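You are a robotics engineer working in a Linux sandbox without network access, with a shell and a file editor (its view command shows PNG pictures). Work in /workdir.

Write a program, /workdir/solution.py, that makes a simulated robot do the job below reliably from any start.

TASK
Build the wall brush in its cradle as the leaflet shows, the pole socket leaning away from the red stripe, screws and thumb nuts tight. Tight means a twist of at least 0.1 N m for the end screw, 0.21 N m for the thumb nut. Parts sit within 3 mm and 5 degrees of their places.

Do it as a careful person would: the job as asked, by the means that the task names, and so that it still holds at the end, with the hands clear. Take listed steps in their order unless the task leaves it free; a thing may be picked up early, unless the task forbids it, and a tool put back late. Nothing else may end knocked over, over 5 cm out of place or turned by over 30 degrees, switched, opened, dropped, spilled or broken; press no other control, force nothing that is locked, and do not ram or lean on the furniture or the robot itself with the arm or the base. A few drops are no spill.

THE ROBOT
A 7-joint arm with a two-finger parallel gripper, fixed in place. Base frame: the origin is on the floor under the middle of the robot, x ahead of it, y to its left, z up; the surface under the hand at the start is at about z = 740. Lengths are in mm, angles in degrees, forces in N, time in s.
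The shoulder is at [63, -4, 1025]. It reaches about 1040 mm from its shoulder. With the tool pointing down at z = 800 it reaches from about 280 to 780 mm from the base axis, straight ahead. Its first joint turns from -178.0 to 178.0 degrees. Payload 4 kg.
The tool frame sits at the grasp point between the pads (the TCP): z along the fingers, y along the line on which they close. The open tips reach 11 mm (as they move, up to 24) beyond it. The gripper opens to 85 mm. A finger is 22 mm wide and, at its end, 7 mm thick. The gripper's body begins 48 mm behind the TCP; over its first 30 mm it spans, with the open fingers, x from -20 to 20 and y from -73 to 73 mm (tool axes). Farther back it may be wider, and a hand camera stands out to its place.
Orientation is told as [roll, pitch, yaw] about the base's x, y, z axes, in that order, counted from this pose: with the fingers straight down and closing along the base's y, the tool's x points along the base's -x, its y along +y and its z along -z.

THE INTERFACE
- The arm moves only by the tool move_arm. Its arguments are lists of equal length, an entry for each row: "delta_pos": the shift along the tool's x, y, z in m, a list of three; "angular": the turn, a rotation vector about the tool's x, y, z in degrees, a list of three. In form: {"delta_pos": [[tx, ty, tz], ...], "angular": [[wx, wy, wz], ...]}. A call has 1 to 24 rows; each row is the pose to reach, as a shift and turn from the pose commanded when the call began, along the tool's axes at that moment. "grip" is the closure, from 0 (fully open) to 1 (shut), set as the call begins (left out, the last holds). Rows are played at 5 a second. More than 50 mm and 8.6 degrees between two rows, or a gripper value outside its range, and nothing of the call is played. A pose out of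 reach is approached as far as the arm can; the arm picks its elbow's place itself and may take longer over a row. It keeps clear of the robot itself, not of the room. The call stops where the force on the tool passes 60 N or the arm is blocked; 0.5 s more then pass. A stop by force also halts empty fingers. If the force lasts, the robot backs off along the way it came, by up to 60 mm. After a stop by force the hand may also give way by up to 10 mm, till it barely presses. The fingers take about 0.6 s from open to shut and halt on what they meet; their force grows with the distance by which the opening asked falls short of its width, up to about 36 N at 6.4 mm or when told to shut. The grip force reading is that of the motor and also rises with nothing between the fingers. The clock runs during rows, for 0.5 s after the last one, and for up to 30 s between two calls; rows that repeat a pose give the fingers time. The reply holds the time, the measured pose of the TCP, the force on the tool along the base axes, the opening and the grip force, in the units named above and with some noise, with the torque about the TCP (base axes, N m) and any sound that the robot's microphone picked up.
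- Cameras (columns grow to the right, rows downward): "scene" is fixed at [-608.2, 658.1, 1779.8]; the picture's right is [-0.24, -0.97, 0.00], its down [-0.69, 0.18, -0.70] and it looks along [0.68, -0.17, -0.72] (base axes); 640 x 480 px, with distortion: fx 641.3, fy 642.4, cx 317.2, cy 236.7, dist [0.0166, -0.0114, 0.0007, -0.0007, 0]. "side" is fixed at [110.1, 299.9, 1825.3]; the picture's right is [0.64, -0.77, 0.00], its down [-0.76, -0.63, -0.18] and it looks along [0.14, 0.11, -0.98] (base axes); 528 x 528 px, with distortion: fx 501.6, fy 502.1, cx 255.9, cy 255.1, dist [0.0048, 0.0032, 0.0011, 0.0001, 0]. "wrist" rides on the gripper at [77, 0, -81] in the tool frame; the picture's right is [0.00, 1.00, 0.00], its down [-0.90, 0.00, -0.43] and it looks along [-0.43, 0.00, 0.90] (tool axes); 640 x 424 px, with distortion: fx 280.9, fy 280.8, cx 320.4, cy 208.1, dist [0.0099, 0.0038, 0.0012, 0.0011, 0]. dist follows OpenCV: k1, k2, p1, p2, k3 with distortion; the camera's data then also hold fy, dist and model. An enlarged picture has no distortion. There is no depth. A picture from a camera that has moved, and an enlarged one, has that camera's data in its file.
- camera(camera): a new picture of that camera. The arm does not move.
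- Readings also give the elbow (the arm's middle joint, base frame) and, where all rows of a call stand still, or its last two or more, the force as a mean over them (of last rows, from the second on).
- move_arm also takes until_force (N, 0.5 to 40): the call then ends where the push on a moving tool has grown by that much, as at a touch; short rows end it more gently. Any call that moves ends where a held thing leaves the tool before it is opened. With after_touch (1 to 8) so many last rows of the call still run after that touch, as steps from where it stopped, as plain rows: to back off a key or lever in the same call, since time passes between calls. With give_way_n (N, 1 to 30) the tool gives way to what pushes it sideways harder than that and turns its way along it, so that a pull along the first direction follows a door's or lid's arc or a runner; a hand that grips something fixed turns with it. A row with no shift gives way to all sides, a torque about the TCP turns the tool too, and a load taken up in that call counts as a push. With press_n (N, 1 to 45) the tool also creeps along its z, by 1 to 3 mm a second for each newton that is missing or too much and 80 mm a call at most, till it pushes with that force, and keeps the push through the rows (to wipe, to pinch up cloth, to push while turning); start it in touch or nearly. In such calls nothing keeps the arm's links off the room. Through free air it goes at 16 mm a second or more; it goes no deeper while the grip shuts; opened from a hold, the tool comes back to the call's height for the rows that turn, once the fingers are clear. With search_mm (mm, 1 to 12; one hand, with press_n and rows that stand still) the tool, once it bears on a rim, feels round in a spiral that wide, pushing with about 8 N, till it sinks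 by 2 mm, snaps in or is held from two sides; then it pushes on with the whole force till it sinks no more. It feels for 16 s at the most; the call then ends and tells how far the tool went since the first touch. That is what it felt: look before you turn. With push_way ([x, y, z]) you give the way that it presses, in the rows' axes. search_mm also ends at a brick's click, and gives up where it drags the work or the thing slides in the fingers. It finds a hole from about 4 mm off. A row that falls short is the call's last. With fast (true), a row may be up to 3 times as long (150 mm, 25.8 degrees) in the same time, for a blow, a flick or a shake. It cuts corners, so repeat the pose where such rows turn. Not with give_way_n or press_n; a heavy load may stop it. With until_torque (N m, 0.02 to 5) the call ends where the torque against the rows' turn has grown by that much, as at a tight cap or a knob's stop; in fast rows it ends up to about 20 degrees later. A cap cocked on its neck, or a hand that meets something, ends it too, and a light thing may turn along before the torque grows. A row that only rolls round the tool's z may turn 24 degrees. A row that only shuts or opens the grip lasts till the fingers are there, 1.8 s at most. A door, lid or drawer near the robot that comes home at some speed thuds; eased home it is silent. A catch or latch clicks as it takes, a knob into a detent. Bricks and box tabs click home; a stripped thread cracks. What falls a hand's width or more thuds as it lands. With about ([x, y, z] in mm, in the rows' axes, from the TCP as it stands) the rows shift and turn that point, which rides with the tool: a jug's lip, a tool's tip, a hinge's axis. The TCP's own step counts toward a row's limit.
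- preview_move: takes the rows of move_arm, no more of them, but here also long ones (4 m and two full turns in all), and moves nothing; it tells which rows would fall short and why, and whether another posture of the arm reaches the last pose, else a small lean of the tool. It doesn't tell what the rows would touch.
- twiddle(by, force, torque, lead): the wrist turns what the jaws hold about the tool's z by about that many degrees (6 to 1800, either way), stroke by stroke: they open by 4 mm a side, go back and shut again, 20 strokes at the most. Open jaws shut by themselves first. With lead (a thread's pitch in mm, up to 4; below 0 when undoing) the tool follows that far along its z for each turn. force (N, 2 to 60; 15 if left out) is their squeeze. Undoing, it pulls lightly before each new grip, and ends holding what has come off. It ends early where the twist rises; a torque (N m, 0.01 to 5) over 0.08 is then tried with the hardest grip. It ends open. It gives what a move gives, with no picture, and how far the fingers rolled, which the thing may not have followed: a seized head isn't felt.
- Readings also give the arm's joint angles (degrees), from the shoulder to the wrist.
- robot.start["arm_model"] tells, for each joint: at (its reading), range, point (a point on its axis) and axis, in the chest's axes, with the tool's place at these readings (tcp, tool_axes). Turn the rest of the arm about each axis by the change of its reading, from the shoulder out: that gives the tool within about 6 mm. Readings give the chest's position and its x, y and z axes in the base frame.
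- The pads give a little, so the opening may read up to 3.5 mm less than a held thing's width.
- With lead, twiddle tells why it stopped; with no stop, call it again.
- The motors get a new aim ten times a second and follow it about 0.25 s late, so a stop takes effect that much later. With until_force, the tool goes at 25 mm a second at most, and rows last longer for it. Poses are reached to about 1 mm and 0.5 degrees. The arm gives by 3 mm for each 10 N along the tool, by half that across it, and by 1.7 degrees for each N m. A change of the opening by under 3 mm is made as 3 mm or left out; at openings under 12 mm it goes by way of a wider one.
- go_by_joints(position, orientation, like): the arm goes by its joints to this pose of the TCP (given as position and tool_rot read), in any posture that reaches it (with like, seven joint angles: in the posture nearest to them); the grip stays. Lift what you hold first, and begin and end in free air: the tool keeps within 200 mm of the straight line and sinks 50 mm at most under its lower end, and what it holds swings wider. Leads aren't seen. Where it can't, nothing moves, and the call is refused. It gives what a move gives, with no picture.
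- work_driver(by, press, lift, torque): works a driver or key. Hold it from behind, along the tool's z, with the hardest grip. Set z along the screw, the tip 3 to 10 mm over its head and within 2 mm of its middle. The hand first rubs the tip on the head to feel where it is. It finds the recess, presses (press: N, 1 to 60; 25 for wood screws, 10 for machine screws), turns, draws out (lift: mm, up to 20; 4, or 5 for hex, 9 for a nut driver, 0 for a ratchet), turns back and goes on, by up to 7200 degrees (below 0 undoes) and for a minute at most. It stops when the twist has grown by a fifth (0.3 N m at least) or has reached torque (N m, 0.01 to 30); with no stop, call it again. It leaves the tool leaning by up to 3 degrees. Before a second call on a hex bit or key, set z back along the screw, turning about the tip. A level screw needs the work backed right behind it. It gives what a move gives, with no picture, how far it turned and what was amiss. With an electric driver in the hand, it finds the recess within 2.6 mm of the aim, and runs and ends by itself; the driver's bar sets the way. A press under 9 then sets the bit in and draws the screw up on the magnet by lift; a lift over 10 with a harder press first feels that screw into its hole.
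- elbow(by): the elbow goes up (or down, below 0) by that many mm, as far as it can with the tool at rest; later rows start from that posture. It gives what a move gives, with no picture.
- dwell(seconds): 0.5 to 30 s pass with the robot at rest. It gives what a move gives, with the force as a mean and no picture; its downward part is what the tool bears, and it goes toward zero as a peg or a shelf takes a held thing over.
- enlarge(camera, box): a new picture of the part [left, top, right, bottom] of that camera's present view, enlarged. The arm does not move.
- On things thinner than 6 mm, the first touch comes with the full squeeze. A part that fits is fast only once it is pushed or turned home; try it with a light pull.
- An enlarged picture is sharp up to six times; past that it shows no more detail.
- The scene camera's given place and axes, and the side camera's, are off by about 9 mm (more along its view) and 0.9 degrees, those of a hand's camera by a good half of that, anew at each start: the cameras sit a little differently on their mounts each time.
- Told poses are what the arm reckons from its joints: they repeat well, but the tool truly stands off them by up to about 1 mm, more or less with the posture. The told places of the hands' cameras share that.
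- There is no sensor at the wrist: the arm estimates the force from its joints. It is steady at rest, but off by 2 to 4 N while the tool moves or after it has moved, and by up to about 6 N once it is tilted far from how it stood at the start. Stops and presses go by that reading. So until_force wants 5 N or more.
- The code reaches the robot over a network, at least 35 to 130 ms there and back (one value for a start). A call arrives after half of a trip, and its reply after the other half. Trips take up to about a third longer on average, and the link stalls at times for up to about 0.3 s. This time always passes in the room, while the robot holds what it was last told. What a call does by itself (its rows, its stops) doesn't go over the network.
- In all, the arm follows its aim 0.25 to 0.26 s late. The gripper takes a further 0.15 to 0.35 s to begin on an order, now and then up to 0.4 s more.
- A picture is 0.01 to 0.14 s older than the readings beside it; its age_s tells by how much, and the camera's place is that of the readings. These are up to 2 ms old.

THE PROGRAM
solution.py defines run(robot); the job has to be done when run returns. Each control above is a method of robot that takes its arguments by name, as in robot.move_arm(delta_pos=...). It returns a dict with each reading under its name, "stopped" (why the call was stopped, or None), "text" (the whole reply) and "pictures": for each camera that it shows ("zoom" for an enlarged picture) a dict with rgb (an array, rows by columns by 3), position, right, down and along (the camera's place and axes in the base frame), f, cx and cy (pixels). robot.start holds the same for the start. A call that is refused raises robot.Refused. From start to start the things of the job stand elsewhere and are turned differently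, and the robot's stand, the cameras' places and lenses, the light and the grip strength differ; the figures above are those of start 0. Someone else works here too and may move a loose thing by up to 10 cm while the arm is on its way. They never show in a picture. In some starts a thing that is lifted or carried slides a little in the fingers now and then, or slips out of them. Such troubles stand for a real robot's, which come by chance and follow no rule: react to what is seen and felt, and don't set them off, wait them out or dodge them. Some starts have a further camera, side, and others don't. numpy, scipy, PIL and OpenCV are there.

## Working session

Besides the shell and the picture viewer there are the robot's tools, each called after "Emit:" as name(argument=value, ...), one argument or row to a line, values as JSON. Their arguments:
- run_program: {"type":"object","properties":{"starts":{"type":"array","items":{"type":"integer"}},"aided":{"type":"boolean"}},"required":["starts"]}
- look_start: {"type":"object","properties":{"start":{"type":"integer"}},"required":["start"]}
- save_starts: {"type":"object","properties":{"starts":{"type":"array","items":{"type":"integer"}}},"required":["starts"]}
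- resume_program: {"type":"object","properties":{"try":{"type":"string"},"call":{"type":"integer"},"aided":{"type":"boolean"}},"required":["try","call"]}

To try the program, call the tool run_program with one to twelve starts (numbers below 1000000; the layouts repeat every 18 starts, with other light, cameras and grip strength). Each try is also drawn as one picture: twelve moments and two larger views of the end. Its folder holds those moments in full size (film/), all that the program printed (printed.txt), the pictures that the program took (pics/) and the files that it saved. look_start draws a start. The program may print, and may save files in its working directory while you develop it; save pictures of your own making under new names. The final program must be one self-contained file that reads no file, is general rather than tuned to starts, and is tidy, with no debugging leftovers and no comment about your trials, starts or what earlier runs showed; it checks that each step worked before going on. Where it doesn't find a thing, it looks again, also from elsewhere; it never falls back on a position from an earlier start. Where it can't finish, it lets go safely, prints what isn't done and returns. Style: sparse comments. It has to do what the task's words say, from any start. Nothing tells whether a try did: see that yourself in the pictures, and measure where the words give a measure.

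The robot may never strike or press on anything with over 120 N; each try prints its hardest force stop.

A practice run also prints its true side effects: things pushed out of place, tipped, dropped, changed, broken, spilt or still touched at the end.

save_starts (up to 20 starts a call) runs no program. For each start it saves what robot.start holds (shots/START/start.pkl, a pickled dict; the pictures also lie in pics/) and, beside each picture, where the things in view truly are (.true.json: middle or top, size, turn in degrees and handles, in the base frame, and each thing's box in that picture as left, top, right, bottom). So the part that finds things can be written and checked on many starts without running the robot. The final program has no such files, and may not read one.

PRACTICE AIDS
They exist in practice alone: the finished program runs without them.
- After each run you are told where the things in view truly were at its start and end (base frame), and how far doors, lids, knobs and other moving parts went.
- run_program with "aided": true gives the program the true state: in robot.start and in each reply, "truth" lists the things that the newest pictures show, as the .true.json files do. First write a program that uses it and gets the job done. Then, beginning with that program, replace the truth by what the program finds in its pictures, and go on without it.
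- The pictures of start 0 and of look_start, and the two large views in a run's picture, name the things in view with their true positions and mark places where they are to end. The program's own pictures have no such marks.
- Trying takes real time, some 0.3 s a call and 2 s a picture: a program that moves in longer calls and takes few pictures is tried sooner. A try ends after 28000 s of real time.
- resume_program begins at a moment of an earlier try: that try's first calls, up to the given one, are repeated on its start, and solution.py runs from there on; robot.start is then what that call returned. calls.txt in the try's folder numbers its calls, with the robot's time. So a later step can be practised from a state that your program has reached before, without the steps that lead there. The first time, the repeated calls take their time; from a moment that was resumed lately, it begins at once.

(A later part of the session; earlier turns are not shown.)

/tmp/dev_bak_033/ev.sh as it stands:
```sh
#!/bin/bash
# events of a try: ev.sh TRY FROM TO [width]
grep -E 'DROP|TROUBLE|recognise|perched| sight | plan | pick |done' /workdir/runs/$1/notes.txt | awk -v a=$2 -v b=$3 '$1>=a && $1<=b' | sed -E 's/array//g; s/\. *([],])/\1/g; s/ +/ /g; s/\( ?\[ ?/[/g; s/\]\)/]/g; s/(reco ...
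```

```bash
cd /workdir; cat dev/p8_hand.py
```

```text
# ---------------------------------------------------------------- grasps

Grasp = collections.namedtuple('Grasp', 'pose width cost final spare', defaults=[16])


def pinch(width, floor, spin, lean, x=0.0, roll=0.0):
    """The tool's pose in a part's frame, with the lowest corner of the fingers at the height of floor."""
    rise = np.abs(np.sin(np.radians([lean, roll]))) @ [11, width / 2 + 7.5]
    return shift(x, 0, floor + rise) @ turn(z=spin) @ turn(x=roll) @ turn(y=lean) @ TOOL_DOWN @ shift(z=-fingertip(width))


@functools.lru_cache(None)
def grasps(shape):
    """Ways to hold a part; those that are not final only serve to fetch it nearer."""
    def tilted(lean):
        return abs(lean) * (1 if lean > 0 else 1.6)

    if isinstance(shape, Fallen):
        return list(righting_pinches(shape))
    if shape in (FRAME, BACK):
        return [Grasp(pinch(50, 1 if roll else 2, spin, lean, x, roll), 50, tilted(lean) + abs(x) / 3 + 4 * abs(roll), not roll)
                for spin in (0, 180) for lean in range(-24, 33, 4) for x in (0, -12, 12, -24, 24, -40, 40)
                for roll in (0, -3, 3, -6, 6, -9, 9) if (shape is FRAME or abs(x) < 30) and not (roll and x % 24)]
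    if shape is SOCKET:
        return [Grasp(TUBE @ shift(z=66) @ turn(z=spin) @ turn(y=lean) @ TOOL_DOWN, 30,
                      0.3 * abs(wrap(spin - 90, 180)) + 0.3 * tilted(lean)
                      + 0.5 * slope(TUBE @ turn(z=spin) @ turn(y=lean)), True)
                for spin in range(0, 360, 15) for lean in range(-45, 46, 5)]
    if shape is NUT:
        return [Grasp(pinch(28, 6, spin, lean), 28, tilted(lean), lean == 0)
                for spin in range(0, 360, 15) for lean in (0, 6, 12, 18, 26, 34, -8, -16)]
    if shape is SCREW:
        return [screw_pinch(spin, lean, offset) for spin in range(0, 360, 90) for lean in range(-36, 37, 4)
                for offset in (0, -8.5, 8.5) if offset * lean <= 70]
    if shape is UPRIGHT:
        return [Grasp(pinch(11, 16, spin, lean), 11, tilted(lean), True)
                for spin in range(0, 360, 15) for lean in range(-14, 29, 7)]
    if shape is DRIVER:
        return [Grasp(shift(z=154) @ turn(z=spin) @ TOOL_DOWN, 28, 0, True) for spin in range(0, 360, 60)]
    return [Grasp(pinch(width, floor, spin, lean), width, tilted(lean) + 4 * (floor - 33), width < 40 and -16 <= lean <= 28)
            for spin, width in ((0, 36), (90, 46), (180, 36), (270, 46))
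            for lean in range(-28, 41, 4) for floor in (33, 39.5)]


def screw_pinch(spin, lean, offset):
    """By the head, or else end to end; the more the pads lean, the nearer their low corner takes it."""
    width, along = (26, 13) if spin % 180 else (11, 22.7)
    pose, point = pinch(width, 0.6, spin, lean), apply(SCREW_AXIS, [0, 0, along])
    corner = offset or -np.sign(lean) * max(11 - 3 / max(abs(np.sin(np.radians(lean))), 0.1), 0)
    level = pose[:3, 0] * [1, 1, 0]
    pose = shift(*level * (apply(inv(pose), point)[0] - corner) / (level @ level)) @ pose
    final = spin == 180 and -32 <= lean <= -8 and not offset
    return Grasp(pose, width, abs(lean + 20) if final else abs(lean) + 25 * (width > 11) + 2 * abs(offset), final)


def righting_pinches(shape):
    """Pinches on a fallen part; with the final ones the hand clears the table after the part is turned up, too."""
    def clear(pose):
        return apply(pose, finger_points(shape.width))[:, 2].min() > 0.4 and apply(pose, BODY_POINTS)[:, 2].min() > 9

    for spin, lean in itertools.product((90, 270), range(-64, 65, 4)):
        pose = shift(*shape.spot) @ turn(z=spin) @ turn(y=lean) @ TOOL_DOWN @ shift(z=6 - fingertip(shape.width))
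        after = slope(shape.righted @ pose @ TOOL_DOWN)
        final = after < 66 and clear(shape.righted @ pose)
        if clear(pose):
            yield Grasp(pose, shape.width, max(abs(lean), after * final) / 2 + 8 * (lean < 0), final)


def turned(shape, pose):
    """The poses of a part that are as good as this one."""
    if shape is SCREW:
        return [pose @ SCREW_AXIS @ turn(z=angle) @ inv(SCREW_AXIS) for angle in range(0, 360, 10)]
    return [pose @ turn(z=angle) for angle in range(0, 360, shape.period or 15)]


def alike(shape, pose, like):
    return min(turned(shape, pose), key=lambda other: gap(other, like)[1])


def drawn_back(shape, tool):
    """The tool's pose with the fingers clear of the part."""
    return tool @ shift(z=-{SOCKET: 58, DRIVER: 66}.get(shape, 42))


# ---------------------------------------------------------------- taking and putting

class Handler(Bench):
    """Takes things up and puts them down."""

    def room(self, poses, opening, boxes):
        """The fingers' clearance, or that of the body of the hand less a margin."""
        return min(self.arm.clearance(poses, finger_points(opening), boxes).min(),
                   self.arm.clearance(poses, BODY_POINTS, boxes).min() - 5)

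    def pickings(self, thing, pose, choices):
        """Those grasps that the arm can make on the thing at this pose, each with a cost."""
        arm, boxes = self.arm, placed(shift(z=-3 * (thing.shape is SCREW)), self.obstacles(thing, sunk=10))
        tools = np.array([[pose @ grasp.pose, drawn_back(thing.shape, pose @ grasp.pose)] for grasp in choices])
        slack = arm.slack(tools).reshape(-1, 2).min(1)
        out = []
        for i in sorted(np.flatnonzero(slack > 2), key=lambda i: choices[i].cost)[:260]:
            for spare in (16, 8):
                room = self.room([tools[i, 0], tools[i, 0] @ shift(z=-20), tools[i, 1]], choices[i].width + spare, boxes)
                if room > 1:
                    cost = choices[i].cost + 3 * max(8 - room, 0) + max(10 - slack[i], 0) + 2 * (16 - spare)
                    out.append((cost, choices[i]._replace(spare=spare)))
                if not -4 < room <= 1:
                    break
            if len(out) >= 70:
                break
        return out

    def choose(self, pickings, targets, boxes, limit=160):
        """The best grasp and target, as (cost, grasp, target), or None."""
        pairs = [(cost, grasp, target) for cost, grasp in pickings for target in targets]
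        if not pairs:
            return None
        tools = np.array([target @ grasp.pose for _, grasp, target in pairs])
        slack = np.minimum(self.arm.slack(tools), self.arm.slack(shift(z=45) @ tools))
        costs = np.array([pair[0] for pair in pairs]) + 0.7 * np.maximum(20 - slack, 0)
        best = None
        for i in [i for i in np.argsort(costs) if slack[i] > 3][:limit]:
            if best and costs[i] > best[0]:
                break
            _, grasp, target = pairs[i]
            room = self.room([tools[i], shift(z=45) @ tools[i]], round(grasp.width) + 12, boxes)
            cost = costs[i] + 2 * max(14 - room, 0)
            if room > 2 and (not best or cost < best[0]):
                best = cost, grasp, target
        return best

    def free_places(self, thing, shape):
        """Lists of poses in which the thing, as this shape, can be left within easy reach, the best first."""
        if shape is DRIVER:
            hole = self.loose(TOOL_BLOCK).pose @ DRIVER_HOLE
            yield from ([hole], turned(DRIVER, hole))
            return
        points = Plan(self.cradle.pose, (460, 260), 20).points(0).reshape(-1, 3)
        boxes, cloud, small = boxes_of(self.others(thing)), skin(shape.boxes, 12), min(shape.radius, 30)
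        room = np.min([distance(points + UP * z, boxes) for z in (5, 45, 90)] + [inset(self.outline, points)], 0)
        cost = (np.maximum(small + 50 - room, 0) * 4 + np.abs(norm((points - self.arm.shoulder)[:, :2]) - 560)
                + 0.25 * norm(points - thing.place))
        tried = [np.zeros(3)]
        for point in points[[i for i in np.argsort(cost) if room[i] > small + 12]]:
            poses = [shift(*point) @ turn(z=yaw) for yaw in range(0, 360, 20)] * bool(norm(tried - point).min() > 25)
            poses = [pose for pose in poses if distance(apply(pose, cloud), boxes).min() > 12
                     and inset(self.outline, apply(pose, cloud)).min() > 0]
            if poses:
                tried.append(point)
                yield poses

    def plan(self, thing, targets):
        """A grasp, where to go with it, and whether that is a target or first a place on the table; or None."""
        shape, choices = thing.shape, grasps(thing.shape)
        finals = sorted((grasp for grasp in choices if grasp.final), key=lambda grasp: grasp.cost)
        if isinstance(shape, Fallen):
            stands = itertools.islice(self.free_places(thing, shape.following), 5)
            targets = [place @ shape.righted for places in stands for place in places]
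            beyond = self.obstacles(thing, sunk=16)
        else:
            targets = [target @ inv(shape.rest) for target in targets]
            beneath = [other for other in self.things if other.built and other.shape is not SOCKET]
            beyond = self.obstacles(thing, *([] if shape.kind in (SCREW, DRIVER) else beneath))
        direct = self.choose(self.pickings(thing, thing.pose, finals), targets, beyond)
        note('plan', shape.name, direct and (round(direct[0]), direct[1].spare, untwist(direct[1].pose @ TOOL_DOWN)))  #dev
        pickings = [] if shape is DRIVER or (direct and direct[0] < 60) else self.pickings(thing, thing.pose, choices)
        for places in itertools.islice(self.free_places(thing, shape), 0 if not pickings else 4 if direct else 20):
            options = []
            for place in places:
                first = self.choose(pickings, [place], self.obstacles(thing, sunk=16), 12)
                then = first and self.choose(self.pickings(thing, place, finals[:30]), targets, beyond)
                if then and (not direct or then[0] < direct[0] - 20):
                    options.append((first[0] + 2 * then[0], first[1], place))
            if options:
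                return min(options, key=lambda option: option[0])[1:] + (False,)
        return direct and (direct[1], direct[2], True)

    def drag(self, thing):
        """Draws a part that cannot be pinched toward free table, with the shut fingertips on its top."""
        arm, cloud, boxes = self.arm, skin(thing.boxes, 8), boxes_of(self.others(thing))
        top = cloud[cloud[:, 2] > cloud[:, 2].max() - 4].mean(0)

        def space(way):
            rooms = [min(distance(cloud + t * way, boxes).min(), inset(self.outline, cloud + t * way).min(), 30)
                     for t in (0.15, 0.3, 0.6, 1)]
            return sum(rooms) - 0.1 * abs(norm((top + way - arm.shoulder)[:2]) - 560)

        def feasible(pose):
            stops = [pose @ shift(z=-40), pose, shift(*way) @ pose]
            return arm.slack(stops).min() > 3 and self.room(stops, 0, self.obstacles(thing, sunk=10)) > 1

        way = max((np.r_[polar(45, angle), 0] for angle in range(0, 360, 15)), key=space)
        poses = (shift(z=11 * np.sin(np.radians(lean))) @ tool_pose(top, yaw, polar(lean, toward)) @ shift(z=-fingertip(0))
                 for lean in (0, 12, 24, 36) for toward in range(0, 360 if lean else 1, 45) for yaw in range(0, 360, 30))
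        pose = next(filter(feasible, poses), None) if top[2] < self.level + 60 else None
        note('drag', thing.shape.name, top, way, pose is not None and yaw_and_lean(pose), err(thing.shape, thing.pose))  #dev
        if pose is None:
            raise Trouble(f'the {thing.shape.name} cannot be reached')
        arm.grip(0)
        self.travel(pose @ shift(z=-40))
        arm.line(shift(z=6) @ pose, step=8)
        arm.line(shift(z=self.level - top[2]) @ pose, step=2, until_force=6)
        arm.line(shift(*way) @ arm.pose, step=4, press_n=7, push_way=(-arm.pose[2, :3]).tolist())
        arm.line(arm.within_reach(shift(z=50) @ arm.pose), step=10)
        arm.grip(50)

    def take(self, kind, targets):
        """Grips a loose part so that it can go to one of the targets, and returns that target."""
        for _ in range(12):
            target = self.go_for(self.loose(kind), targets)
            if self.held:
                return target
        raise Trouble(f'the {kind.name} could not be taken')

    def go_for(self, thing, targets):
        """Takes the thing, or else does what must come first: finds it anew, fetches it nearer or sets it up."""
        shape, planned, self.sought = thing.shape, thing.pose, thing
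        plan = self.plan(thing, targets)
        if not plan:
            self.drag(thing)
            return self.search(thing)
        grasp, target, direct = plan
        if abs(self.arm.asked - grasp.width - grasp.spare) > 1:
            self.arm.grip(grasp.width + grasp.spare)
        self.travel(drawn_back(shape, planned @ grasp.pose))
        if not self.sight(thing) and not thing.found_again:
            self.search(thing)
        elif np.less(gap(planned, thing.pose), (6, 12)).all():
            self.pick(thing, grasp)
            if shape is UPRIGHT:
                thing.shape, self.in_hand, target = SCREW, self.in_hand @ shape.rest, target @ shape.rest
            self.check_hold(fresh=True)
            if not direct:
                self.set_down(target)
            elif isinstance(shape, Fallen):
                thing.shape, self.in_hand = shape.following, self.in_hand @ inv(shape.righted)
                self.set_down(target @ inv(shape.righted))
        return target

    def pick(self, thing, grasp):
        arm, goal = self.arm, thing.pose @ grasp.pose
        arm.line(drawn_back(thing.shape, goal) @ shift(z=8))
        if arm.line(goal, step=4, until_force=9):
            raise Trouble(f'the fingers met something at the {thing.shape.name}')
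        if gap(arm.pose, goal)[0] > 0.7:
            arm.settle(goal, 0.5)
        arm.grip(0)
        note('pick', thing.shape.name, arm.opening, arm.reply['gripper_force'], arm.force, untwist(inv(goal) @ arm.pose))  #dev
        if not -min(4.5, grasp.width / 5) < arm.opening - grasp.width < (4 if thing.shape.kind is DRIVER else 2):
            arm.grip(grasp.width + grasp.spare)
            raise Trouble(f'the fingers did not close on the {thing.shape.name}')
        askew = untwist(inv(goal) @ arm.pose) * [1, 0, 1, 0, 1, 0]
        self.held, self.in_hand, arm.load = thing, inv(grasp.pose @ twist(askew)), arm.opening
        rise = 82 if thing.shape is DRIVER else 44 if thing.place[2] > self.level + 5 else 14
        arm.line(arm.within_reach(shift(z=rise) @ arm.pose), step=6)

    def tool_for(self, pose):
        return pose @ inv(self.in_hand)

    def check_hold(self, fresh=False):
        """Measures how the part sits in the fingers."""
        shape = self.held.shape
        if shape is not DRIVER and not isinstance(shape, Fallen):
            pose, mark = self.held_screw() if shape is SCREW else self.held_face(fresh)
            if mark < 0.3:
                raise Trouble(f'the {shape.name} is not seen in the fingers')
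            self.in_hand = pose

    def held_face(self, fresh):
        """A fresh hold may be off to the side; later the part may have slid down or been pushed askew."""
        shape = self.held.shape
        view = self.view_of(shape, self.arm.pose @ self.in_hand, 8)
        spread = (1.5, 1.5, 0.5, 0.5, 0.5, 1) if fresh else (0.15, 0.15, 3, 0.3, 0.3, 1)
        pose, share = best_of(fit(shape, self.in_hand @ shift(z=-slid), [view], spread, held=True)
                              for slid in ([0] if fresh else [0, 4, 8]))
        loose, better = fit(shape, self.in_hand, [view], (5, 5, 5, 8, 8, 8), (9, 7, 4, 2, 1, 0.6), held=True)
        note('hold', shape.name, share, untwist(inv(self.in_hand) @ pose), better, untwist(inv(self.in_hand) @ loose), err(shape, self.arm.pose @ pose), show=(view, shape, view.tool @ pose))  #dev
        return (loose, better) if better > share + 0.2 else (pose, share)

    def held_screw(self):
        view = self.eye.look(surround((self.arm.pose @ self.in_hand)[:3, 3], 25))
        pose, mark = snug(SCREW, view.tool @ self.in_hand, view, (1.5, 1.2, 0.5, 0, 1.5, 5))
        note('outline', mark, untwist(inv(view.tool @ self.in_hand) @ pose), err(SCREW, pose), show=(view, SCREW, pose))  #dev
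        return inv(view.tool) @ pose, mark

    def gauge_driver(self, spot):
        """Touches a flat spot with the bit to learn how far it reaches."""
        arm = self.arm
        touching = shift(*spot - (arm.pose @ self.in_hand)[:3, 3]) @ arm.pose
        arm.line(shift(z=32) @ touching)
        if not arm.line(shift(z=-14) @ touching, step=1.5, until_force=7):
            raise Trouble('the bit touched nothing')
        self.in_hand[2, 3] += (arm.pose @ self.in_hand)[2, 3] - spot[2]
        arm.line(shift(z=24) @ arm.pose)
        self.sight_bit()

    def sight_bit(self):
        """Measures how the screwdriver leans in the fingers."""
        for reach in (2.5, 14):
            view = self.eye.look(surround((self.arm.pose @ self.in_hand)[:3, 3], 18 + reach))
            bit, mark = snug(BIT, view.tool @ self.in_hand, view, (reach, reach, 0, 0, 0, 12))
            note('bit', mark, untwist(inv(view.tool @ self.in_hand) @ bit), 'tip', (inv(view.tool) @ bit)[:3, 3], err(DRIVER, bit), show=(view, BIT, bit))  #dev
            if mark > 0.42:
                x, y = (inv(view.tool @ self.in_hand) @ bit)[:2, 3]
                self.in_hand = self.in_hand @ shift(x, y) @ turn(*np.degrees(np.array([y, -x]) / self.in_hand[2, 3]))
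                return

    def lower(self, target, force=8.0):
        """Sinks the part straight onto the target till it bears; returns how far it stays above."""
        arm, goal = self.arm, self.tool_for(target)
        height = arm.pose[2, 3] - goal[2, 3]
        steps = np.r_[np.arange(height - 3, 3, -3), np.arange(min(3, height - 0.5), -4, -0.8)]
        arm.play([shift(z=z) @ goal for z in steps], until_force=force)
        note('lower', self.held.shape.name, str(arm.reply['stopped'])[:30], arm.force, untwist(inv(target) @ arm.pose @ self.in_hand))  #dev
        return arm.pose[2, 3] - goal[2, 3]

    def feel_in(self, target, reach, press=10.0):
        """Feels round for the opening with the part bearing on its rim; returns how far it stays above."""
        arm = self.arm
        arm.play([arm.pose], rest=1, press_n=press, search_mm=reach, push_way=(-arm.pose[2, :3]).tolist())
        note('feel', arm.reply['text'].replace('\n', ' | ')[:60], arm.reply['stopped'], arm.reply['text'][-300:].replace('\n', ' | '), arm.force, untwist(inv(target) @ arm.pose @ self.in_hand))  #dev
        return arm.pose[2, 3] - self.tool_for(target)[2, 3]

    def seat(self, target, height, within=1.8):
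        """Brings the part home from this height above its place."""
        for reach in (3, 5):
            self.arm.settle(self.tool_for(shift(z=height) @ target))
            if self.lower(target) < within or self.feel_in(target, reach) < within:
                return
            self.arm.line(self.tool_for(shift(z=height + 6) @ target), step=8)
            self.check_hold()
        raise Trouble(f'the {self.held.shape.name} did not go home')

    def release(self, pose):
        arm, thing = self.arm, self.held
        thing.pose, thing.found_again, self.held, self.sought = pose, False, None, None
        arm.grip(arm.opening + 12)
        arm.line(arm.within_reach(drawn_back(thing.shape, arm.pose)), step=10)
        return thing

    def set_down(self, place):
        """Puts the screwdriver into its block, or a part on the bare table."""
        if self.held.shape is DRIVER:
            return self.sheathe(place)
        self.travel(self.arm.within_reach(self.tool_for(shift(z=22) @ place)))
        self.check_hold()
        self.arm.line(self.tool_for(shift(z=9) @ place))
        self.lower(place)
        return self.release(place)

    def sheathe(self, place):
        block = self.loose(TOOL_BLOCK)
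        self.travel(self.tool_for(shift(z=96) @ place))
        spin = heading(inv(block.pose) @ place)
        if not self.sight(block):
            self.search(block)
            raise Trouble('the tool block has moved')
        self.gauge_driver(apply(block.pose, [20, 0, TOOL_BLOCK.top]))
        place = block.pose @ DRIVER_HOLE @ turn(z=spin)
        self.seat(place, 70, 6)
        driver = self.release(place)
        if not self.sight(driver):
            self.sought = driver
            raise Trouble('the screwdriver does not stand in its block')
        return driver

    def put_away(self):
        thing = self.held
        picking = [(0, Grasp(inv(self.in_hand), self.arm.opening, 0, False))]
        for places in self.free_places(thing, thing.shape):
            choice = self.choose(picking, places, self.obstacles(thing, sunk=16))
            if choice:
                return self.set_down(choice[2])
        raise Trouble(f'there is no room to put the {thing.shape.name} down')

    def recover(self):
        """Frees the hand after a step that went wrong, and looks again at the part that it was after."""
        arm, thing, self.sought = self.arm, self.held or self.sought, None
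        if self.held and arm.load is None:
            self.held, thing.pose = None, shift(*(arm.pose @ self.in_hand)[:2, 3], self.level)
            arm.grip(40)
        else:
            arm.line(arm.within_reach(shift(z=45) @ arm.pose if self.held else arm.pose @ shift(z=-45)), step=8)
        if arm.bumped and self.cradle:
            arm.bumped = False
            self.chart_anew('the way is barred')
        if self.held:
            self.put_away()
        elif thing in self.things and not thing.built:
            self.search(thing)
```

```bash
cd /workdir; cat dev/p9_job.py; cat dev/sab.py; cat dev/devrun.py
```

```text
# ---------------------------------------------------------------- the job

BLOCKS = (WHITE, BLACK, YELLOW, BLACK, WHITE)
SCREW_TWIST, NUT_TWIST = 0.24, 0.32
HEAD_LOOSE, HEAD_TIGHT, SCREW_PITCH, RECESS = 9.0, 3.9, 1.0, 3.4
NUT_START, NUT_TRAVEL, NUT_PITCH, STROKE = 30.5, 7.5, 1.25, 75.0


class Job(Handler):
    def __init__(self, robot):
        super().__init__(robot)
        self.tight, self.hand_clear = set(), False

    def built(self, shape, x=0):
        """The part that is built in at this place along the cradle, or None."""
        return next((thing for thing in self.things if thing.shape is shape and thing.built
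                     and abs(apply(inv(self.cradle.pose), thing.place)[0] - x) < 20), None)

    def remeasure(self, thing, around=None):
        """Fits a built part afresh from where the hand is; True if it is in its place."""
        view = self.view_of(thing.shape, thing.pose) if around is None else self.eye.look(around)
        veils = boxes_of(self.others(thing, self.cradle))
        if self.held:
            veils += placed(self.arm.pose @ self.in_hand, self.held.shape.boxes)
        pose, share = fit(thing.shape, thing.pose, [view], (2, 2, 0.05, 0.02, 0.02, 0.6), (4, 2, 1, 0.6), veils)
        note('remeasure', thing.shape.name, share, untwist(inv(thing.pose) @ pose), err(thing.shape, pose), show=(view, thing.shape, pose))  #dev
        found = share > (0.6 if thing.shape is BACK else 0.4) and np.less(gap(pose, thing.pose), (5, 4)).all()
        if found:
            thing.pose = pose
        return found

    def confirm(self, check, thing):
        """Makes the check from here, and if it fails, from two other places."""
        for skip in (0, 12):
            if check(thing):
                return True
            self.travel(self.vantage(thing.place, 230, skip))
        return check(thing)

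    def build_in(self, pose):
        thing = self.release(pose)
        if not self.confirm(self.remeasure, thing):
            raise Trouble(f'the {thing.shape.name} is not seen in its place')
        thing.built = True

    def lay_frame(self):
        place = self.cradle.pose @ shift(z=LEDGE)
        target = self.take(FRAME, turned(FRAME, place))
        self.travel(self.tool_for(shift(z=26) @ target))
        self.check_hold()
        self.seat(target, 12)
        self.build_in(place)

    def set_block(self, shape, x):
        frame, window = self.built(FRAME), shift(x, 0, FRAME.top - 38)
        target = self.take(shape, turned(shape, frame.pose @ window))
        self.travel(self.tool_for(shift(z=62) @ target))
        self.arm.line(self.tool_for(shift(z=50) @ target))
        self.check_hold()
        self.remeasure(frame, surround(apply(frame.pose, [x, 0, FRAME.top]), 80))
        target = alike(shape, frame.pose @ window, target)
        self.arm.settle(self.tool_for(shift(z=42) @ target), 0.9)
        if self.arm.line(self.tool_for(shift(z=19) @ target), step=3, until_force=8) and self.feel_in(target, 6) > 24:
            raise Trouble('the bristles missed the window')
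        self.seat(target, 17, 8)  # the fingers reach below the cap, so it slides the last bit by itself
        self.build_in(target)

    def lay_back(self):
        place = self.built(FRAME).pose @ shift(z=FRAME.top)
        target = self.take(BACK, turned(BACK, place))
        self.travel(self.tool_for(shift(z=30) @ target))
        self.check_hold()
        self.seat(target, 13)
        self.build_in(place)
        self.travel(self.vantage(place[:3, 3], 280))
        self.remeasure(self.built(BACK))

    def find_head(self, head):
        """Measures where a screw's head stands; False if there is none."""
        view = self.eye.look(surround(head.place, 20))
        veils = placed(self.arm.pose @ self.in_hand, self.held.shape.boxes) if self.held else ()
        pose, mark = snug(HEAD, head.pose, view, (3, 3, 0, 0, 0, 0), veils)
        note('head', mark, untwist(inv(head.pose) @ pose), show=(view, HEAD, pose))  #dev
        if mark > 0.5:
            head.pose = pose
        return mark > 0.5

    def find_hole(self, hole):
        """Where the hole shows between the fingers that hold a screw over it."""
        view = self.eye.look(surround(hole[:3, 3], 16))
        seen, mark = snug(HOLE, hole, view, (3.5, 3.5, 0, 0, 0, 0), placed(view.tool @ self.in_hand, SCREW.boxes))
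        note('hole', mark, untwist(inv(hole) @ seen)[:2], 'ahead', (seen - hole)[:3, 3] @ unit(view.tool[:3, 2] * [1, 1, 0]), show=(view, HOLE, seen))  #dev
        return seen if mark > 0.45 else hole

    def stand_screw(self, x):
        hole = self.built(BACK).pose @ shift(x, 0, BACK.top)
        head = hole @ shift(z=HEAD_LOOSE)
        fell_in = self.count(SCREW) < 2 and self.misses(SCREW, hole) and self.confirm(self.find_head, Thing(HEAD, head))
        if not fell_in:
            screw = self.insert_screw(hole)
            if not self.confirm(self.find_head, Thing(HEAD, head)):
                self.sought = screw
                raise Trouble('the screw does not stand in its hole')
            self.things.remove(screw)
        self.things.append(Thing(HEAD, head, built=True))

    def insert_screw(self, hole):
        arm = self.arm
        target = self.take(SCREW, turned(SCREW, hole @ shift(z=-4) @ inv(SCREW_AXIS)))
        self.travel(self.tool_for(shift(z=36) @ target))
        self.check_hold()
        for ahead in (0, -1.7, 1.7, -3.2, 3.2, 0):
            arm.line(self.tool_for(shift(z=15) @ target), step=8)
            self.check_hold()
            aim = shift(*ahead * np.cross(UP, arm.pose[:3, 1])) @ self.find_hole(hole)
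            place = alike(SCREW, aim @ shift(z=-8) @ inv(SCREW_AXIS), target)
            arm.settle(self.tool_for(shift(z=13) @ place), 0.5, (self.in_hand @ SCREW_AXIS)[:3, 3])
            if self.lower(place) < 1.8:
                break
        else:
            if self.feel_in(place, 4) > 1.8:
                raise Trouble('the screw did not go into its hole')
        return self.release(place)

    def poised(self, point):
        """The tool straight down with the bit's tip at the point and the last joint wound back for a stroke."""
        poses = [tool_pose(point, yaw) @ shift(*-self.in_hand[:3, 3]) for yaw in range(0, 360, 10)]
        return poses[np.abs(self.arm.posture(poses)[0][:, 6] - 130).argmin()]

    def turn_screw(self, head):
        """One stroke, in steps that get short near the end; tells if the bit kept its recess and the twist rose."""
        arm, tip, start = self.arm, self.in_hand[:3, 3], self.poised(head.place + 3 * UP)
        home = self.built(BACK).place[2] + BACK.top + HEAD_TIGHT
        arm.settle(start, 0.5, tip)
        arm.line(shift(z=-8) @ start, step=1, until_force=5)
        turned, firm, seated = 0.0, 0, False
        while firm == 1 or (firm == 0 and turned < (270 if seated else 90)):
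            step = 12.0 if firm else 90.0 if head.place[2] > home + 1.6 else 22.5
            arm.roll(step, 8, about=tip.tolist(), press_n=7)
            turned += step
            seated = abs((arm.pose @ self.in_hand)[2, 3] + RECESS - head.place[2]) < 1.6
            note('step', step, (arm.pose @ self.in_hand)[:3, 3] - head.place, head.place[2] - home, arm.force, arm.reply['moment'][2])  #dev
            head.pose[2, 3] = max(head.place[2] - seated * SCREW_PITCH * step / 360, home)
            firm = firm + 1 if seated and arm.reply['moment'][2] > SCREW_TWIST else 0
        arm.line(shift(z=24) @ arm.pose, step=8)
        arm.roll(-turned, 23)
        arm.raise_elbow()
        return seated, firm > 1

    def drive_screw(self, x):
        back, head = self.built(BACK), self.built(HEAD, x)
        if not self.held:
            self.take(DRIVER, turned(DRIVER, shift(z=20) @ head.pose))
        self.travel(self.poised(head.place + 32 * UP))
        seated = False
        for _ in range(16):
            if not seated:
                self.gauge_driver(apply(back.pose, [x - 23 * np.sign(x), 0, BACK.top]))
            self.arm.line(self.poised(head.place + 18 * UP))
            self.sight_bit()
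            if norm(self.in_hand[:2, 3]) > 8:
                raise Trouble('the screwdriver sits askew in the fingers')
            if not self.find_head(head):
                if not self.confirm(self.find_head, head):
                    self.things.remove(head)
                    raise Trouble('the screw is not in its hole')
                self.travel(self.poised(head.place + 18 * UP))
            seated, tight = self.turn_screw(head)
            if tight:
                return self.tight.add(x)
        raise Trouble('the screw did not come tight')

    def driver_stowed(self):
        return any(thing.shape is DRIVER for thing in self.others())

    def stow_driver(self):
        if self.held:
            self.put_away()
        elif self.loose(DRIVER).shape is not DRIVER:
            self.go_for(self.loose(DRIVER), [])

    def set_socket(self):
        back = self.built(BACK)
        self.take(SOCKET, [back.pose @ shift(z=BACK.top)])
        self.travel(self.tool_for(back.pose @ shift(z=BACK.top + 42)))
        self.check_hold()
        self.remeasure(back)
        self.seat(back.pose @ shift(z=BACK.top), 25)
        self.build_in(back.pose @ shift(z=BACK.top))

    def stroke_start(self, x, sunk=0.0):
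        """The tool's pose on a nut, such that a stroke from there clears the socket's tube."""
        nut, spin = self.built(BACK).pose @ shift(x, 0, NUT_START), 55 if x < 0 else 200
        return shift(z=-sunk) @ min((nut @ pinch(28, 6, spin + side, 0) for side in (0, 180)),
                                    key=lambda pose: abs(self.arm.posture(pose @ turn(z=STROKE / 2))[0][0, 6]))

    def stroke(self, start, squeeze=15, torque=NUT_TWIST, by=STROKE):
        """Turns a nut by one stroke and rolls back; returns how far that draws it down and whether the twist rose."""
        arm = self.arm
        reply = arm.call('twiddle', by=by, force=squeeze, torque=torque, lead=NUT_PITCH)
        arm.asked = arm.opening
        arm.line(start, spin=8)
        return reply['fingers rolled'] / 360 * NUT_PITCH, 'twist' in (reply['stopped'] or '')

    def find_nut(self, nut):
        """Measures how high a nut sits on its stud; False if it is not there."""
        view = self.view_of(NUT, nut.pose)
        pose, share = fit(NUT, nut.pose, [view], (0.5, 0.5, 5, 0.02, 0.02, 0))
        note('nut', share, untwist(inv(nut.pose) @ pose), err(NUT, pose), show=(view, NUT, pose))  #dev
        if share > 0.3:
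            nut.pose = shift(z=pose[2, 3] - nut.place[2]) @ nut.pose
        return share > 0.3

    def confirm_nut(self, nut):
        """Lifts the hand off the nut and returns how far the nut is down."""
        self.arm.line(shift(z=30) @ self.arm.pose, step=8)
        if not self.confirm(self.find_nut, nut):
            nut.built, self.sought = False, nut
            raise Trouble('the thumb nut is not on its stud')
        return self.sunk(nut)

    def sunk(self, nut):
        return self.built(BACK).place[2] + NUT_START - nut.place[2]

    def start_nut(self, x):
        back = self.built(BACK)

        def target():
            return shift(*apply(back.pose, [x, 0, NUT_START])) @ turn(z=heading(self.stroke_start(x) @ self.in_hand))

        self.take(NUT, turned(NUT, back.pose @ shift(x, 0, NUT_START)))
        self.travel(self.tool_for(shift(z=32) @ target()))
        self.check_hold()
        self.remeasure(back)
        self.seat(target(), 10)
        nut = self.held
        nut.pose, nut.built, self.held, self.arm.load = target(), True, None, None
        self.stroke(self.arm.pose)
        self.confirm_nut(nut)

    def tighten_nut(self, x):
        arm, nut = self.arm, self.built(NUT, x)
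        sunk, firm = np.clip(self.sunk(nut), 0, NUT_TRAVEL), 0
        if gap(arm.pose, shift(z=30) @ self.stroke_start(x, sunk))[0] > 8:
            arm.grip(44)
            self.travel(shift(z=30) @ self.stroke_start(x, sunk))
        arm.line(shift(z=22) @ self.stroke_start(x, sunk))
        if arm.line(self.stroke_start(x, sunk), step=4, until_force=9):
            raise Trouble('the fingers met something at the thumb nut')
        for _ in range(44):
            drawn, rose = self.stroke(self.stroke_start(x, sunk), 15 if sunk < NUT_TRAVEL - 0.5 else 45)
            sunk, firm = min(sunk + drawn, NUT_TRAVEL), firm + 1 if rose else 0
            if firm == 2:
                self.stroke(self.stroke_start(x, sunk), 45, NUT_TWIST + 0.15, 30)
                break
        nut.pose = shift(z=self.sunk(nut) - sunk) @ nut.pose
        if self.confirm_nut(nut) < NUT_TRAVEL / 2 or firm < 2:
            raise Trouble('the thumb nut is not tight on the socket')
        self.tight.add(x)

    def stand_back(self):
        self.travel(self.vantage(self.built(BACK).place, 330))
        self.hand_clear = True

    def steps_left(self):
        """The steps that are not done, in their order, each as its name, its method and the method's arguments."""
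        steps = [(self.cradle, 'finding the cradle', self.get_bearings),
                 (self.built(FRAME), 'the frame', self.lay_frame)]
        steps += [(self.built(shape, x), f'the {shape.name} at {x} mm', self.set_block, shape, x)
                  for shape, x in zip(BLOCKS, WINDOWS)]
        steps += [(self.built(BACK), 'the back', self.lay_back)]
        steps += [(self.built(HEAD, x), f'the screw at {x} mm', self.stand_screw, x) for x in SCREW_HOLES]
        steps += [(x in self.tight, f'tightening the screw at {x} mm', self.drive_screw, x) for x in SCREW_HOLES]
        steps += [(self.driver_stowed(), 'putting the screwdriver back', self.stow_driver),
                  (self.built(SOCKET), 'the socket', self.set_socket)]
        for x in STUDS:
            steps += [(self.built(NUT, x), f'the thumb nut at {x} mm', self.start_nut, x),
                      (x in self.tight, f'tightening the thumb nut at {x} mm', self.tighten_nut, x)]
        steps += [(self.hand_clear, 'taking the hand away', self.stand_back)]
        return [step for done, *step in steps if not done]

    def free_hand(self):
        """Recovers from a step that went wrong; as a last resort it lowers what it holds and lets go."""
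        for _ in range(4):
            try:
                return self.recover()
            except Exception as trouble:
                print(f'recovering: {trouble}')
                note('TROUBLE recovering', trouble, '' if isinstance(trouble, Trouble) else traceback.format_exc())  #dev
        if self.held:
            with contextlib.suppress(Trouble):
                self.arm.line(shift(z=self.level - self.arm.pose[2, 3]) @ self.arm.pose, step=5, until_force=8)
                self.release(self.arm.pose @ self.in_hand)

    def build(self):
        tries = collections.Counter()
        while self.steps_left():
            name, method, *arguments = self.steps_left()[0]
            tries[name] += 1
            if tries[name] > 6:
                return
            try:
                method(*arguments)
                stepped(self, name)  #dev
            except Exception as trouble:
                print(f'{name}: {trouble}')
                note('TROUBLE', name, trouble, '' if isinstance(trouble, Trouble) else traceback.format_exc())  #dev
                self.free_hand()
                stepped(self, 'recovery')  #dev


def run(robot):
    job = Job(robot)
    job.build()
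    left = [step[0] for step in job.steps_left()]
    print('Not done: ' + '; '.join(left) if left else 'The brush is built.')

MAXT, MAXC = 10, 800
def experiment(job):
    seed=int(job.eye.whole['rgb'].sum()); rnd=np.random.default_rng(seed); arm=job.arm
    import os
    mode=MODES[min(MODES,key=lambda p:norm(arm.pose[:2,3]-p))]
    left={0:[FRAME,BLACK,YELLOW,BACK,SCREW,NUT],1:[WHITE,BLACK,BLACK,WHITE,SOCKET],2:[SCREW,SCREW,SOCKET,NUT,NUT],3:[BLACK,DRIVER,NUT],4:[NUT,NUT]}[mode]
    note('mode',mode,arm.pose[:2,3]); job.tight|=set(SCREW_HOLES[:1] if mode==3 else SCREW_HOLES)|set(STUDS)
    plain=arm.travel; last=[None]
    def travel(goal,points,boxes):
        th=job.held
        if th and th.shape in left and last[0]!=job.steps_left()[0][0]:
            path=arm.route(goal,points,boxes); P=np.array([(p@job.in_hand)[:3,3] for p in [arm.pose]+path])
            run=14+np.cumsum(norm(np.diff(P,axis=0))); at=rnd.uniform(80,230)
            if run[-1]>at:
                i=int(np.searchsorted(run,at)); left.remove(th.shape); last[0]=job.steps_left()[0][0]
                if i>2: plain(path[i-2],points,boxes)
                arm.load=None; arm.asked=arm.opening+14
                arm.play(path[max(i-1,0):i+1],rest=2,grip=float(1-arm.asked/85)); note('DROP',th.shape.name,apply(inv(job.cradle.pose),P[i+1]),P[i+1])
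                raise Trouble('it slipped from the fingers')
        plain(goal,points,boxes)
    arm.travel=travel
    anew=job.chart_anew; n=[0]
    def chart_anew(reason):
        n[0]+=1
        if n[0]>2: raise Halt
        anew(reason)
    job.chart_anew=chart_anew
    if mode==4:
        plan=job.plan; todo=[WHITE,BLACK,SCREW,NUT]; flipped=[]
        def plan2(thing,targets):
            if thing.shape.kind in todo: todo.remove(thing.shape.kind); return None
            if thing.shape is YELLOW and not flipped:
                flipped.append(1); p=tool_pose([*(arm.shoulder[:2]+polar(500,job.middle)),1085],job.middle+180,polar(40,job.middle)); job.travel(p)
                q=arm.posture(p)[0][0]; q[4]=wrap(q[4]+170); q[5]*=-1; q[6]=wrap(q[6]+170)
                with contextlib.suppress(Trouble): arm.call('go_by_joints',position=p[:3,3].tolist(),orientation=Rotation.from_matrix((p@TOOL_DOWN)[:3,:3]).as_euler('xyz',degrees=True).tolist(),like=q.tolist())
                note('FLIP',arm.joints)
            return plan(thing,targets)
        job.plan=plan2
    job.build()
MODES={(194.7, 416.8): 3, (227.6, 399.2): 0, (136.5, 419.6): 2, (434.8, 203.8): 1, (325.2, 325.2): 4, (67.5, 369.9): 3, (159.3, 431.3): 0, (326.6, 324.5): 2, (358.7, 288.0): 1, (433.3, 154.4): 3, (408.7, 218.8): 0, (522.2, -149.6): 2}


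import pickle, base64, time, traceback
np.set_printoptions(suppress=True, precision=1, linewidth=200)
NM={'brush frame':FRAME,'brush back':BACK,'vinyl bristle block':WHITE,'concrete bristle block':BLACK,'grout bristle block':YELLOW,'pole socket':SOCKET,'thumb nut':NUT,'tool block':TOOL_BLOCK,'end screw':SCREW,'frame rest':REST,'screw block':SCREW_BLOCK,'leaflet':LEAFLET,'cross screwdriver':DRIVER}
SHAPES={s.name:s for s in list(NM.values())+[CRADLE,HEAD]}
SHAPES.update({f'{k.name}#{i}':s for k in list(SHAPES.values()) for i,s in enumerate(k.fallen)})
KEY={v:k for k,v in SHAPES.items()}
DEV=dict(n=0,truth=[],log=[],shown=0)
def err(shape,pose):
    pose=pose@shape.rest; shape=shape.kind
    c=[t for t in DEV['truth'] if NM.get(t['name']) is shape]
    if not c: return ''
    pts=skin(shape.boxes,50); mid=apply(pose,(pts.min(0)+pts.max(0))/2)
    t=min(c,key=lambda t:norm(mid-t['centre']))
    return f"[true {np.array(t['centre'])-mid} y{wrap(t['yaw']-heading(pose),shape.period or 1e-9):.0f} t{t['tilt']}]"
def note(*a,show=None):
    line=f"{DEV['n']} "+' '.join(f'{x:.2f}' if isinstance(x,(float,np.floating)) else str(x) for x in a)
    open('notes.txt','a').write(line+'\n')
    if a[0]=='TROUBLE':
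        DEV['troubles']=DEV.get('troubles',0)+1
        if DEV['troubles']>=globals().get('MAXT',6): raise Halt
    if show:
        v,sh,T=show; im=np.clip(v.colours[...,::-1],0,255).astype(np.uint8).copy()
        for p in v.project(apply(T,contour(v,sh,T)[0])):
            if abs(p).max()<5000: cv2.circle(im,(int(round(p[0]*16)),int(round(p[1]*16))),10,(0,255,0),-1,cv2.LINE_AA,4)
        cv2.imwrite(f"fit_{DEV['n']:04d}_{a[0]}.jpg",im)
class Proxy:
    def __init__(s,robot): s._r=robot; s.clock=0; s.start=robot.start; s.Refused=robot.Refused
    def __getattr__(s,name):
        f=getattr(s._r,name)
        def g(**k):
            DEV['n']+=1; DEV['made']=DEV.get('made',0)+1
            if DEV['made']>globals().get('MAXC',1250): raise Halt
            r=f(**k); s.clock=r.get('clock') or s.clock
            if r.get('position') is not None: open('moves.txt','a').write(f"{DEV['n']} {name} {len(k.get('delta_pos',[]))} {np.array(k.get('delta_pos',[[0]])[-1])*1000} {np.array(k.get('angular',[[0]])[-1])} -> {r['position']} {r['tool_rot']} F{r['contact_force']} M{r.get('moment')} w{r['gripper_width']} q{r['joint angles']} {r['stopped'] or ''}\n")
            if r.get('truth') and r.get('pictures'): DEV['truth']=r['truth']
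            if name not in('move_arm','enlarge','elbow') and (name!='twiddle' or r['stopped']): note(name,k,r['text'][:900].replace('\n',' | '))
            elif r.get('stopped') and 'until_force' not in k: note('stopped',r['stopped'])
            for l in r['text'].split('\n'):
                if 'sound' in l or 'thud' in l or 'click' in l: note('sound',l[:200])
            return r
        return g
def dump(job,i):
    st=dict(v2=1,i=i,n=DEV['n'],things=[(KEY[t.shape],t.pose,t.built) for t in job.things],error=job.eye.error,balance=job.eye.balance,
            outline=job.outline,level=job.level,middle=getattr(job,'middle',0),asked=job.arm.asked,load=job.arm.load,
            held=job.things.index(job.held) if job.held else None,in_hand=job.in_hand,tight=job.tight,reply={k:v for k,v in job.arm.reply.items() if k not in('pictures','truth')},
            start={k:(v if k!='pictures' else {'wrist':dict(v['wrist'],rgb=v['wrist']['rgb'].shape)}) for k,v in job.arm.robot.start.items() if k!='truth'})
    pickle.dump(st,open(f"ck_{DEV['n']:04d}_{i}.pkl",'wb'))
def restore(robot,st):
    now=robot.start; s=st['start']; s['pictures']['wrist']['rgb']=np.zeros(s['pictures']['wrist']['rgb'],np.uint8)
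    robot.start=s; job=Job(robot)
    job.arm.read(now if now.get('position') is not None else st.get('reply',{})); job.tight=st.get('tight',set())
    job.things=[Thing(SHAPES[n],p,b) for n,p,b in st['things']]; job.cradle=job.things[0]
    job.eye.error,job.eye.balance,job.outline,job.level,job.middle,job.unknown=st['error'],st['balance'],st['outline'],st['level'],st['middle'],0.0
    job.arm.asked,job.arm.load,job.in_hand=st['asked'],st['load'],st['in_hand']; job.held=None if st['held'] is None else job.things[st['held']]
    if 'v2' not in st:
        m=job.eye.told_mount.copy(); m[:3,3]=76.9,0,-81.5; b=TOOL_DOWN[:3,:3]@(job.eye.told_mount-m)[:3,3]
        job.eye.error=inv(job.eye.told_mount)@m@job.eye.error
        for t in job.things: t.pose=shift(*-b)@t.pose
    DEV['n']=st['n']; return job
class Halt(BaseException): pass
def stepped(job,name):
    note('== done',name,job.arm.robot.clock,round(time.process_time())); DEV['i']=DEV.get('i',0)+1; dump(job,DEV['i'])
    if name==LAST: raise Halt
def run(robot):
    robot=Proxy(robot)
    if STATE: st=pickle.loads(base64.b64decode(STATE)); job=restore(robot,st); DEV['i']=st['i']
    else: job=Job(robot)
    DEV['job']=job
    try: experiment(job) if 'experiment' in globals() else job.build()
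    except Halt: pass
    left=[step[0] for step in job.steps_left()]; note('END',left[:2]); print('Not done: '+left[0] if left else 'The brush is built.')
```

```bash
cd /workdir; ls runs | grep 035; grep -n -A14 "index 6 is out" runs/035_start104/notes.txt | cut -c1-200 | head -40; echo; grep -n -B6 -A6 "refused" runs/035_start105/notes.txt | cut -c1-260; cat dev/ev.sh
```

```text
035_start101
035_start102
035_start104
035_start105
035_start107
035_start90
035_start91
035_start93
035_start94
035_start96
035_start97
035_start99
46:120 TROUBLE recovering index 6 is out of bounds for axis 0 with size 6 Traceback (most recent call last):
47-  File "solution.py", line 2038, in build
48-    method(*arguments)
49-    ~~~~~~^^^^^^^^^^^^
50-  File "solution.py", line 1792, in set_block
51-    self.travel(self.tool_for(shift(z=62) @ target))
52-    ~~~~~~~~~~~^^^^^^^^^^^^^^^^^^^^^^^^^^^^^^^^^^^^^
53-  File "solution.py", line 1123, in travel
54-    self.arm.travel(goal, self.bulk(), self.obstacles())
55-    ~~~~~~~~~~~~~~~^^^^^^^^^^^^^^^^^^^^^^^^^^^^^^^^^^^^^
56-  File "solution.py", line 2147, in travel
57-    raise Trouble('it slipped from the fingers')
58-<run_path>.Trouble: it slipped from the fingers
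59-
60-During handling of the above exception, another exception occurred:
--
114:IndexError: index 6 is out of bounds for axis 0 with size 6
115-
116-121 == done recovery 258.80 89
117-121 plan black block (0, 16, array([ 0. ,  0. , 55.9,  0. ,  0. ,  0. ]))
118-126 sight black block 1.00 [ 0.5  0.9  0.  -0.  -0.  -1. ] [true [-0.6  0.3  0. ] y0 t0]
119-129 pick black block 36.00 21.70 [ 0.4 -0.4 -0.4] [ 0.3 -0.  -0.2  0.2 -0.2  0.3]
120-131 hold black block 0.91 [-0.4 -0.2  0.1  0.  -0.2  0.1] 0.82 [-11.9  -1.    9.    1.3   6.    1.3] [true [ 0.1  0.  -0.3] y0 t0]
121-135 hold black block 0.76 [-0.  -0.  -0.   0.  -0.   0.1] 0.70 [ 0.3 -3.9 12.1 -1.9 -6.7 -1.1] [true [0.2 0.1 0.4] y0 t0]
122-136 remeasure frame 0.91 [ 0.1  1.2 -0.  -0.  -0.  -0.1] [true [-0.1 -0.6  0. ] y-0 t0]
123-141 lower black block stopped in row 9: the force on [ 0.3 -0.2 -1.1] [-0.3  0.   5.1  0.1  0.1 -0.4]
124-144 remeasure black block 0.87 [-0.1  0.4 -0.   0.   0.  -0.8] [true [-0.3 -0.8  0. ] y-0 t0]
125-144 == done the black block at -48 mm 293.80 90
126-144 plan yellow block (0, 16, array([ 0. ,  0. , 55.9,  0. ,  0. ,  0. ]))
127-150 sight yellow block 0.99 [ 1.1 -1.1 -0.  -0.   0.   0.1] [true [-0.3 -0.8  0. ] y-0 t0]
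128-153 pick yellow block 36.00 22.00 [ 0.4  0.2 -0.9] [ 0.5 -0.1 -0.3 -0.  -0.1 -0.1]

181-473 remeasure socket 1.00 [-0.2  0.3  0.   0.  -0.   0.1] [true [0.2 0.9 0.3] y0 t0]
182-473 == done the socket 884.10 159
183-473 plan thumb nut (0, 16, array([  0. ,   0. ,  29.6,  -0. ,  -0. , -90. ]))
184-476 sight thumb nut 1.00 [ 1.  -0.8 -0.  -0.   0.   0. ] [true [0.2 0.6 0.5] y0 t0]
185-480 pick thumb nut 27.30 37.90 [-2.4  0.8 -0.6] [ 0.4  0.3 -0.6  0.1 -0.1  0.1]
186-482 hold thumb nut 0.93 [ 0.1 -0.1  0.3 -0.1  0.1 -0. ] 0.90 [ 0.   1.2  1.4  0.8  0.3 -0. ] [true [-0.3  0.5  0.2] y0 t1]
187:483 TROUBLE the thumb nut at -54 mm move_arm was refused: row 1 steps farther than a row can; nothing moved 
188-486 ranked on_table [(0.99, 0, array([588., 379., 740.]), 0), (0.67, 2, array([588., 379., 740.]), 0), (0.44, 1, array([584., 377., 740.]), 1)] [true [-0.6  0.2  0.5] y0 t0]
189-491 ranked on_table [(0.97, 0, array([588., 378., 740.]), 0), (0.53, 2, array([586., 378., 740.]), 0), (0.52, 1, array([585., 378., 740.]), 1)] [true [-0.7  0.5  0.5] y0 t0]
190-491 ranked on_things [(0.89, 0, array([588., 379., 740.]), 1), (0.82, 0, array([588., 379., 740.]), 1), (0.49, 1, array([588., 369., 744.]), 33)] [true [-0.9  0.5  0.5] y0 t0]
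191-491 == done recovery 909.20 166
192-491 plan thumb nut (0, 16, array([   0. ,    0. ,   29.6,   -0. ,   -0. , -135. ]))
193-494 sight thumb nut 1.00 [-0.5 -0.1  0.  -0.   0.  -0. ] [true [-0.2  0.7  0.5] y-0 t0]
#!/bin/bash
# events of a try: ev.sh TRY FROM TO [width]
grep -E 'DROP|TROUBLE|ranked|chart (fallen )?(black|screw |screwd)| drag |on back|FLIP| sight | plan | pick |done' /workdir/runs/$1/notes.txt | awk -v a=$2 -v b=$3 '$1>=a && $1<=b' | sed -E 's/array//g; s/np.float64//g; s/\. *([],])/\1/g; s/ +/ /g; s/\( ?\[ ?/[/g; s/\]\)/]/g; s/\(\(([-0-9.]+)\)/(\1/g; s/ranked ([a-z_]+ \[[^)]*\)(, [^)]*\))?)[^t]*/\1 /; s/(plan [a-z ]+\([0-9]+).*/\1/; s/(pick [a-z ]+[0-9.]+).*/\1/; s/(sight [a-z ]+[-0-9.]+) \[[^]]*\]/\1/; s/, /,/g; s/fallen/f./' | cut -c1-${4:-150}
```

```bash
cd /workdir; for s in 94 93 97; do echo "=== $s"; grep -n "TROUBLE\|DROP\|== done\|END" runs/035_start$s/notes.txt | cut -c1-160 | tail -22; done
```

```text
=== 94
14:42 == done finding the cradle 55.50 29
22:62 == done the frame 114.50 31
27:73 DROP white block [-133.2   31.1   76. ] [397.9 515.7 816. ]
28:73 TROUBLE the white block at -96 mm it slipped from the fingers 
32:82 == done recovery 144.20 53
72:186 == done the white block at -96 mm 431.20 161
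78:196 DROP black block [-275.   81.  106.] [332.8 651.2 846. ]
79:196 TROUBLE the black block at -48 mm it slipped from the fingers 
83:203 == done recovery 456.20 170
110:279 == done the black block at -48 mm 630.20 231
119:303 == done the yellow block at 0 mm 664.50 233
134:318 TROUBLE the black block at 48 mm the black block cannot be reached 
136:322 TROUBLE recovering there is no place to look from 
137:323 == done recovery 709.30 252
151:339 END ['the black block at 48 mm', 'the white block at 96 mm']
=== 93
14:34 == done finding the cradle 48.10 29
22:54 == done the frame 110.20 31
31:77 == done the white block at -96 mm 146.90 32
40:101 == done the black block at -48 mm 186.40 33
49:126 == done the yellow block at 0 mm 224.10 34
58:149 == done the black block at 48 mm 259.60 35
67:171 == done the white block at 96 mm 293.50 36
76:198 == done the back 343.20 39
81:209 DROP screw [ -4.9 -66.  100.5] [419.6 355.9 840.5]
82:209 TROUBLE the screw at -136 mm it slipped from the fingers 
85:217 == done recovery 377.20 47
95:241 == done the screw at -136 mm 425.20 52
124:306 TROUBLE the screw at 136 mm there is no place to look from 
125:307 == done recovery 553.20 85
126:307 END ['the screw at 136 mm', 'the socket']
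=== 97
14:34 == done finding the cradle 45.30 30
22:54 == done the frame 104.00 31
31:77 == done the white block at -96 mm 136.40 32
37:90 DROP black block [-196.9   34.3  106. ] [355.3 492.  846. ]
38:90 TROUBLE the black block at -48 mm it slipped from the fingers 
42:97 == done recovery 166.30 56
51:126 == done the black block at -48 mm 225.70 57
60:149 == done the yellow block at 0 mm 262.90 58
69:176 == done the black block at 48 mm 303.40 59
78:201 == done the white block at 96 mm 341.60 60
87:227 == done the back 387.00 62
103:264 == done the screw at -136 mm 454.80 73
113:288 == done the screw at 136 mm 496.10 77
118:302 DROP screwdriver [215.7 -16.5 108. ] [610.9 164.1 848. ]
119:302 TROUBLE tightening the screw at 136 mm it slipped from the fingers 
123:309 == done recovery 534.50 79
135:344 TROUBLE tightening the screw at 136 mm there is no place to look from 
141:359 END ['tightening the screw at 136 mm', 'putting the screwdriver back']
```

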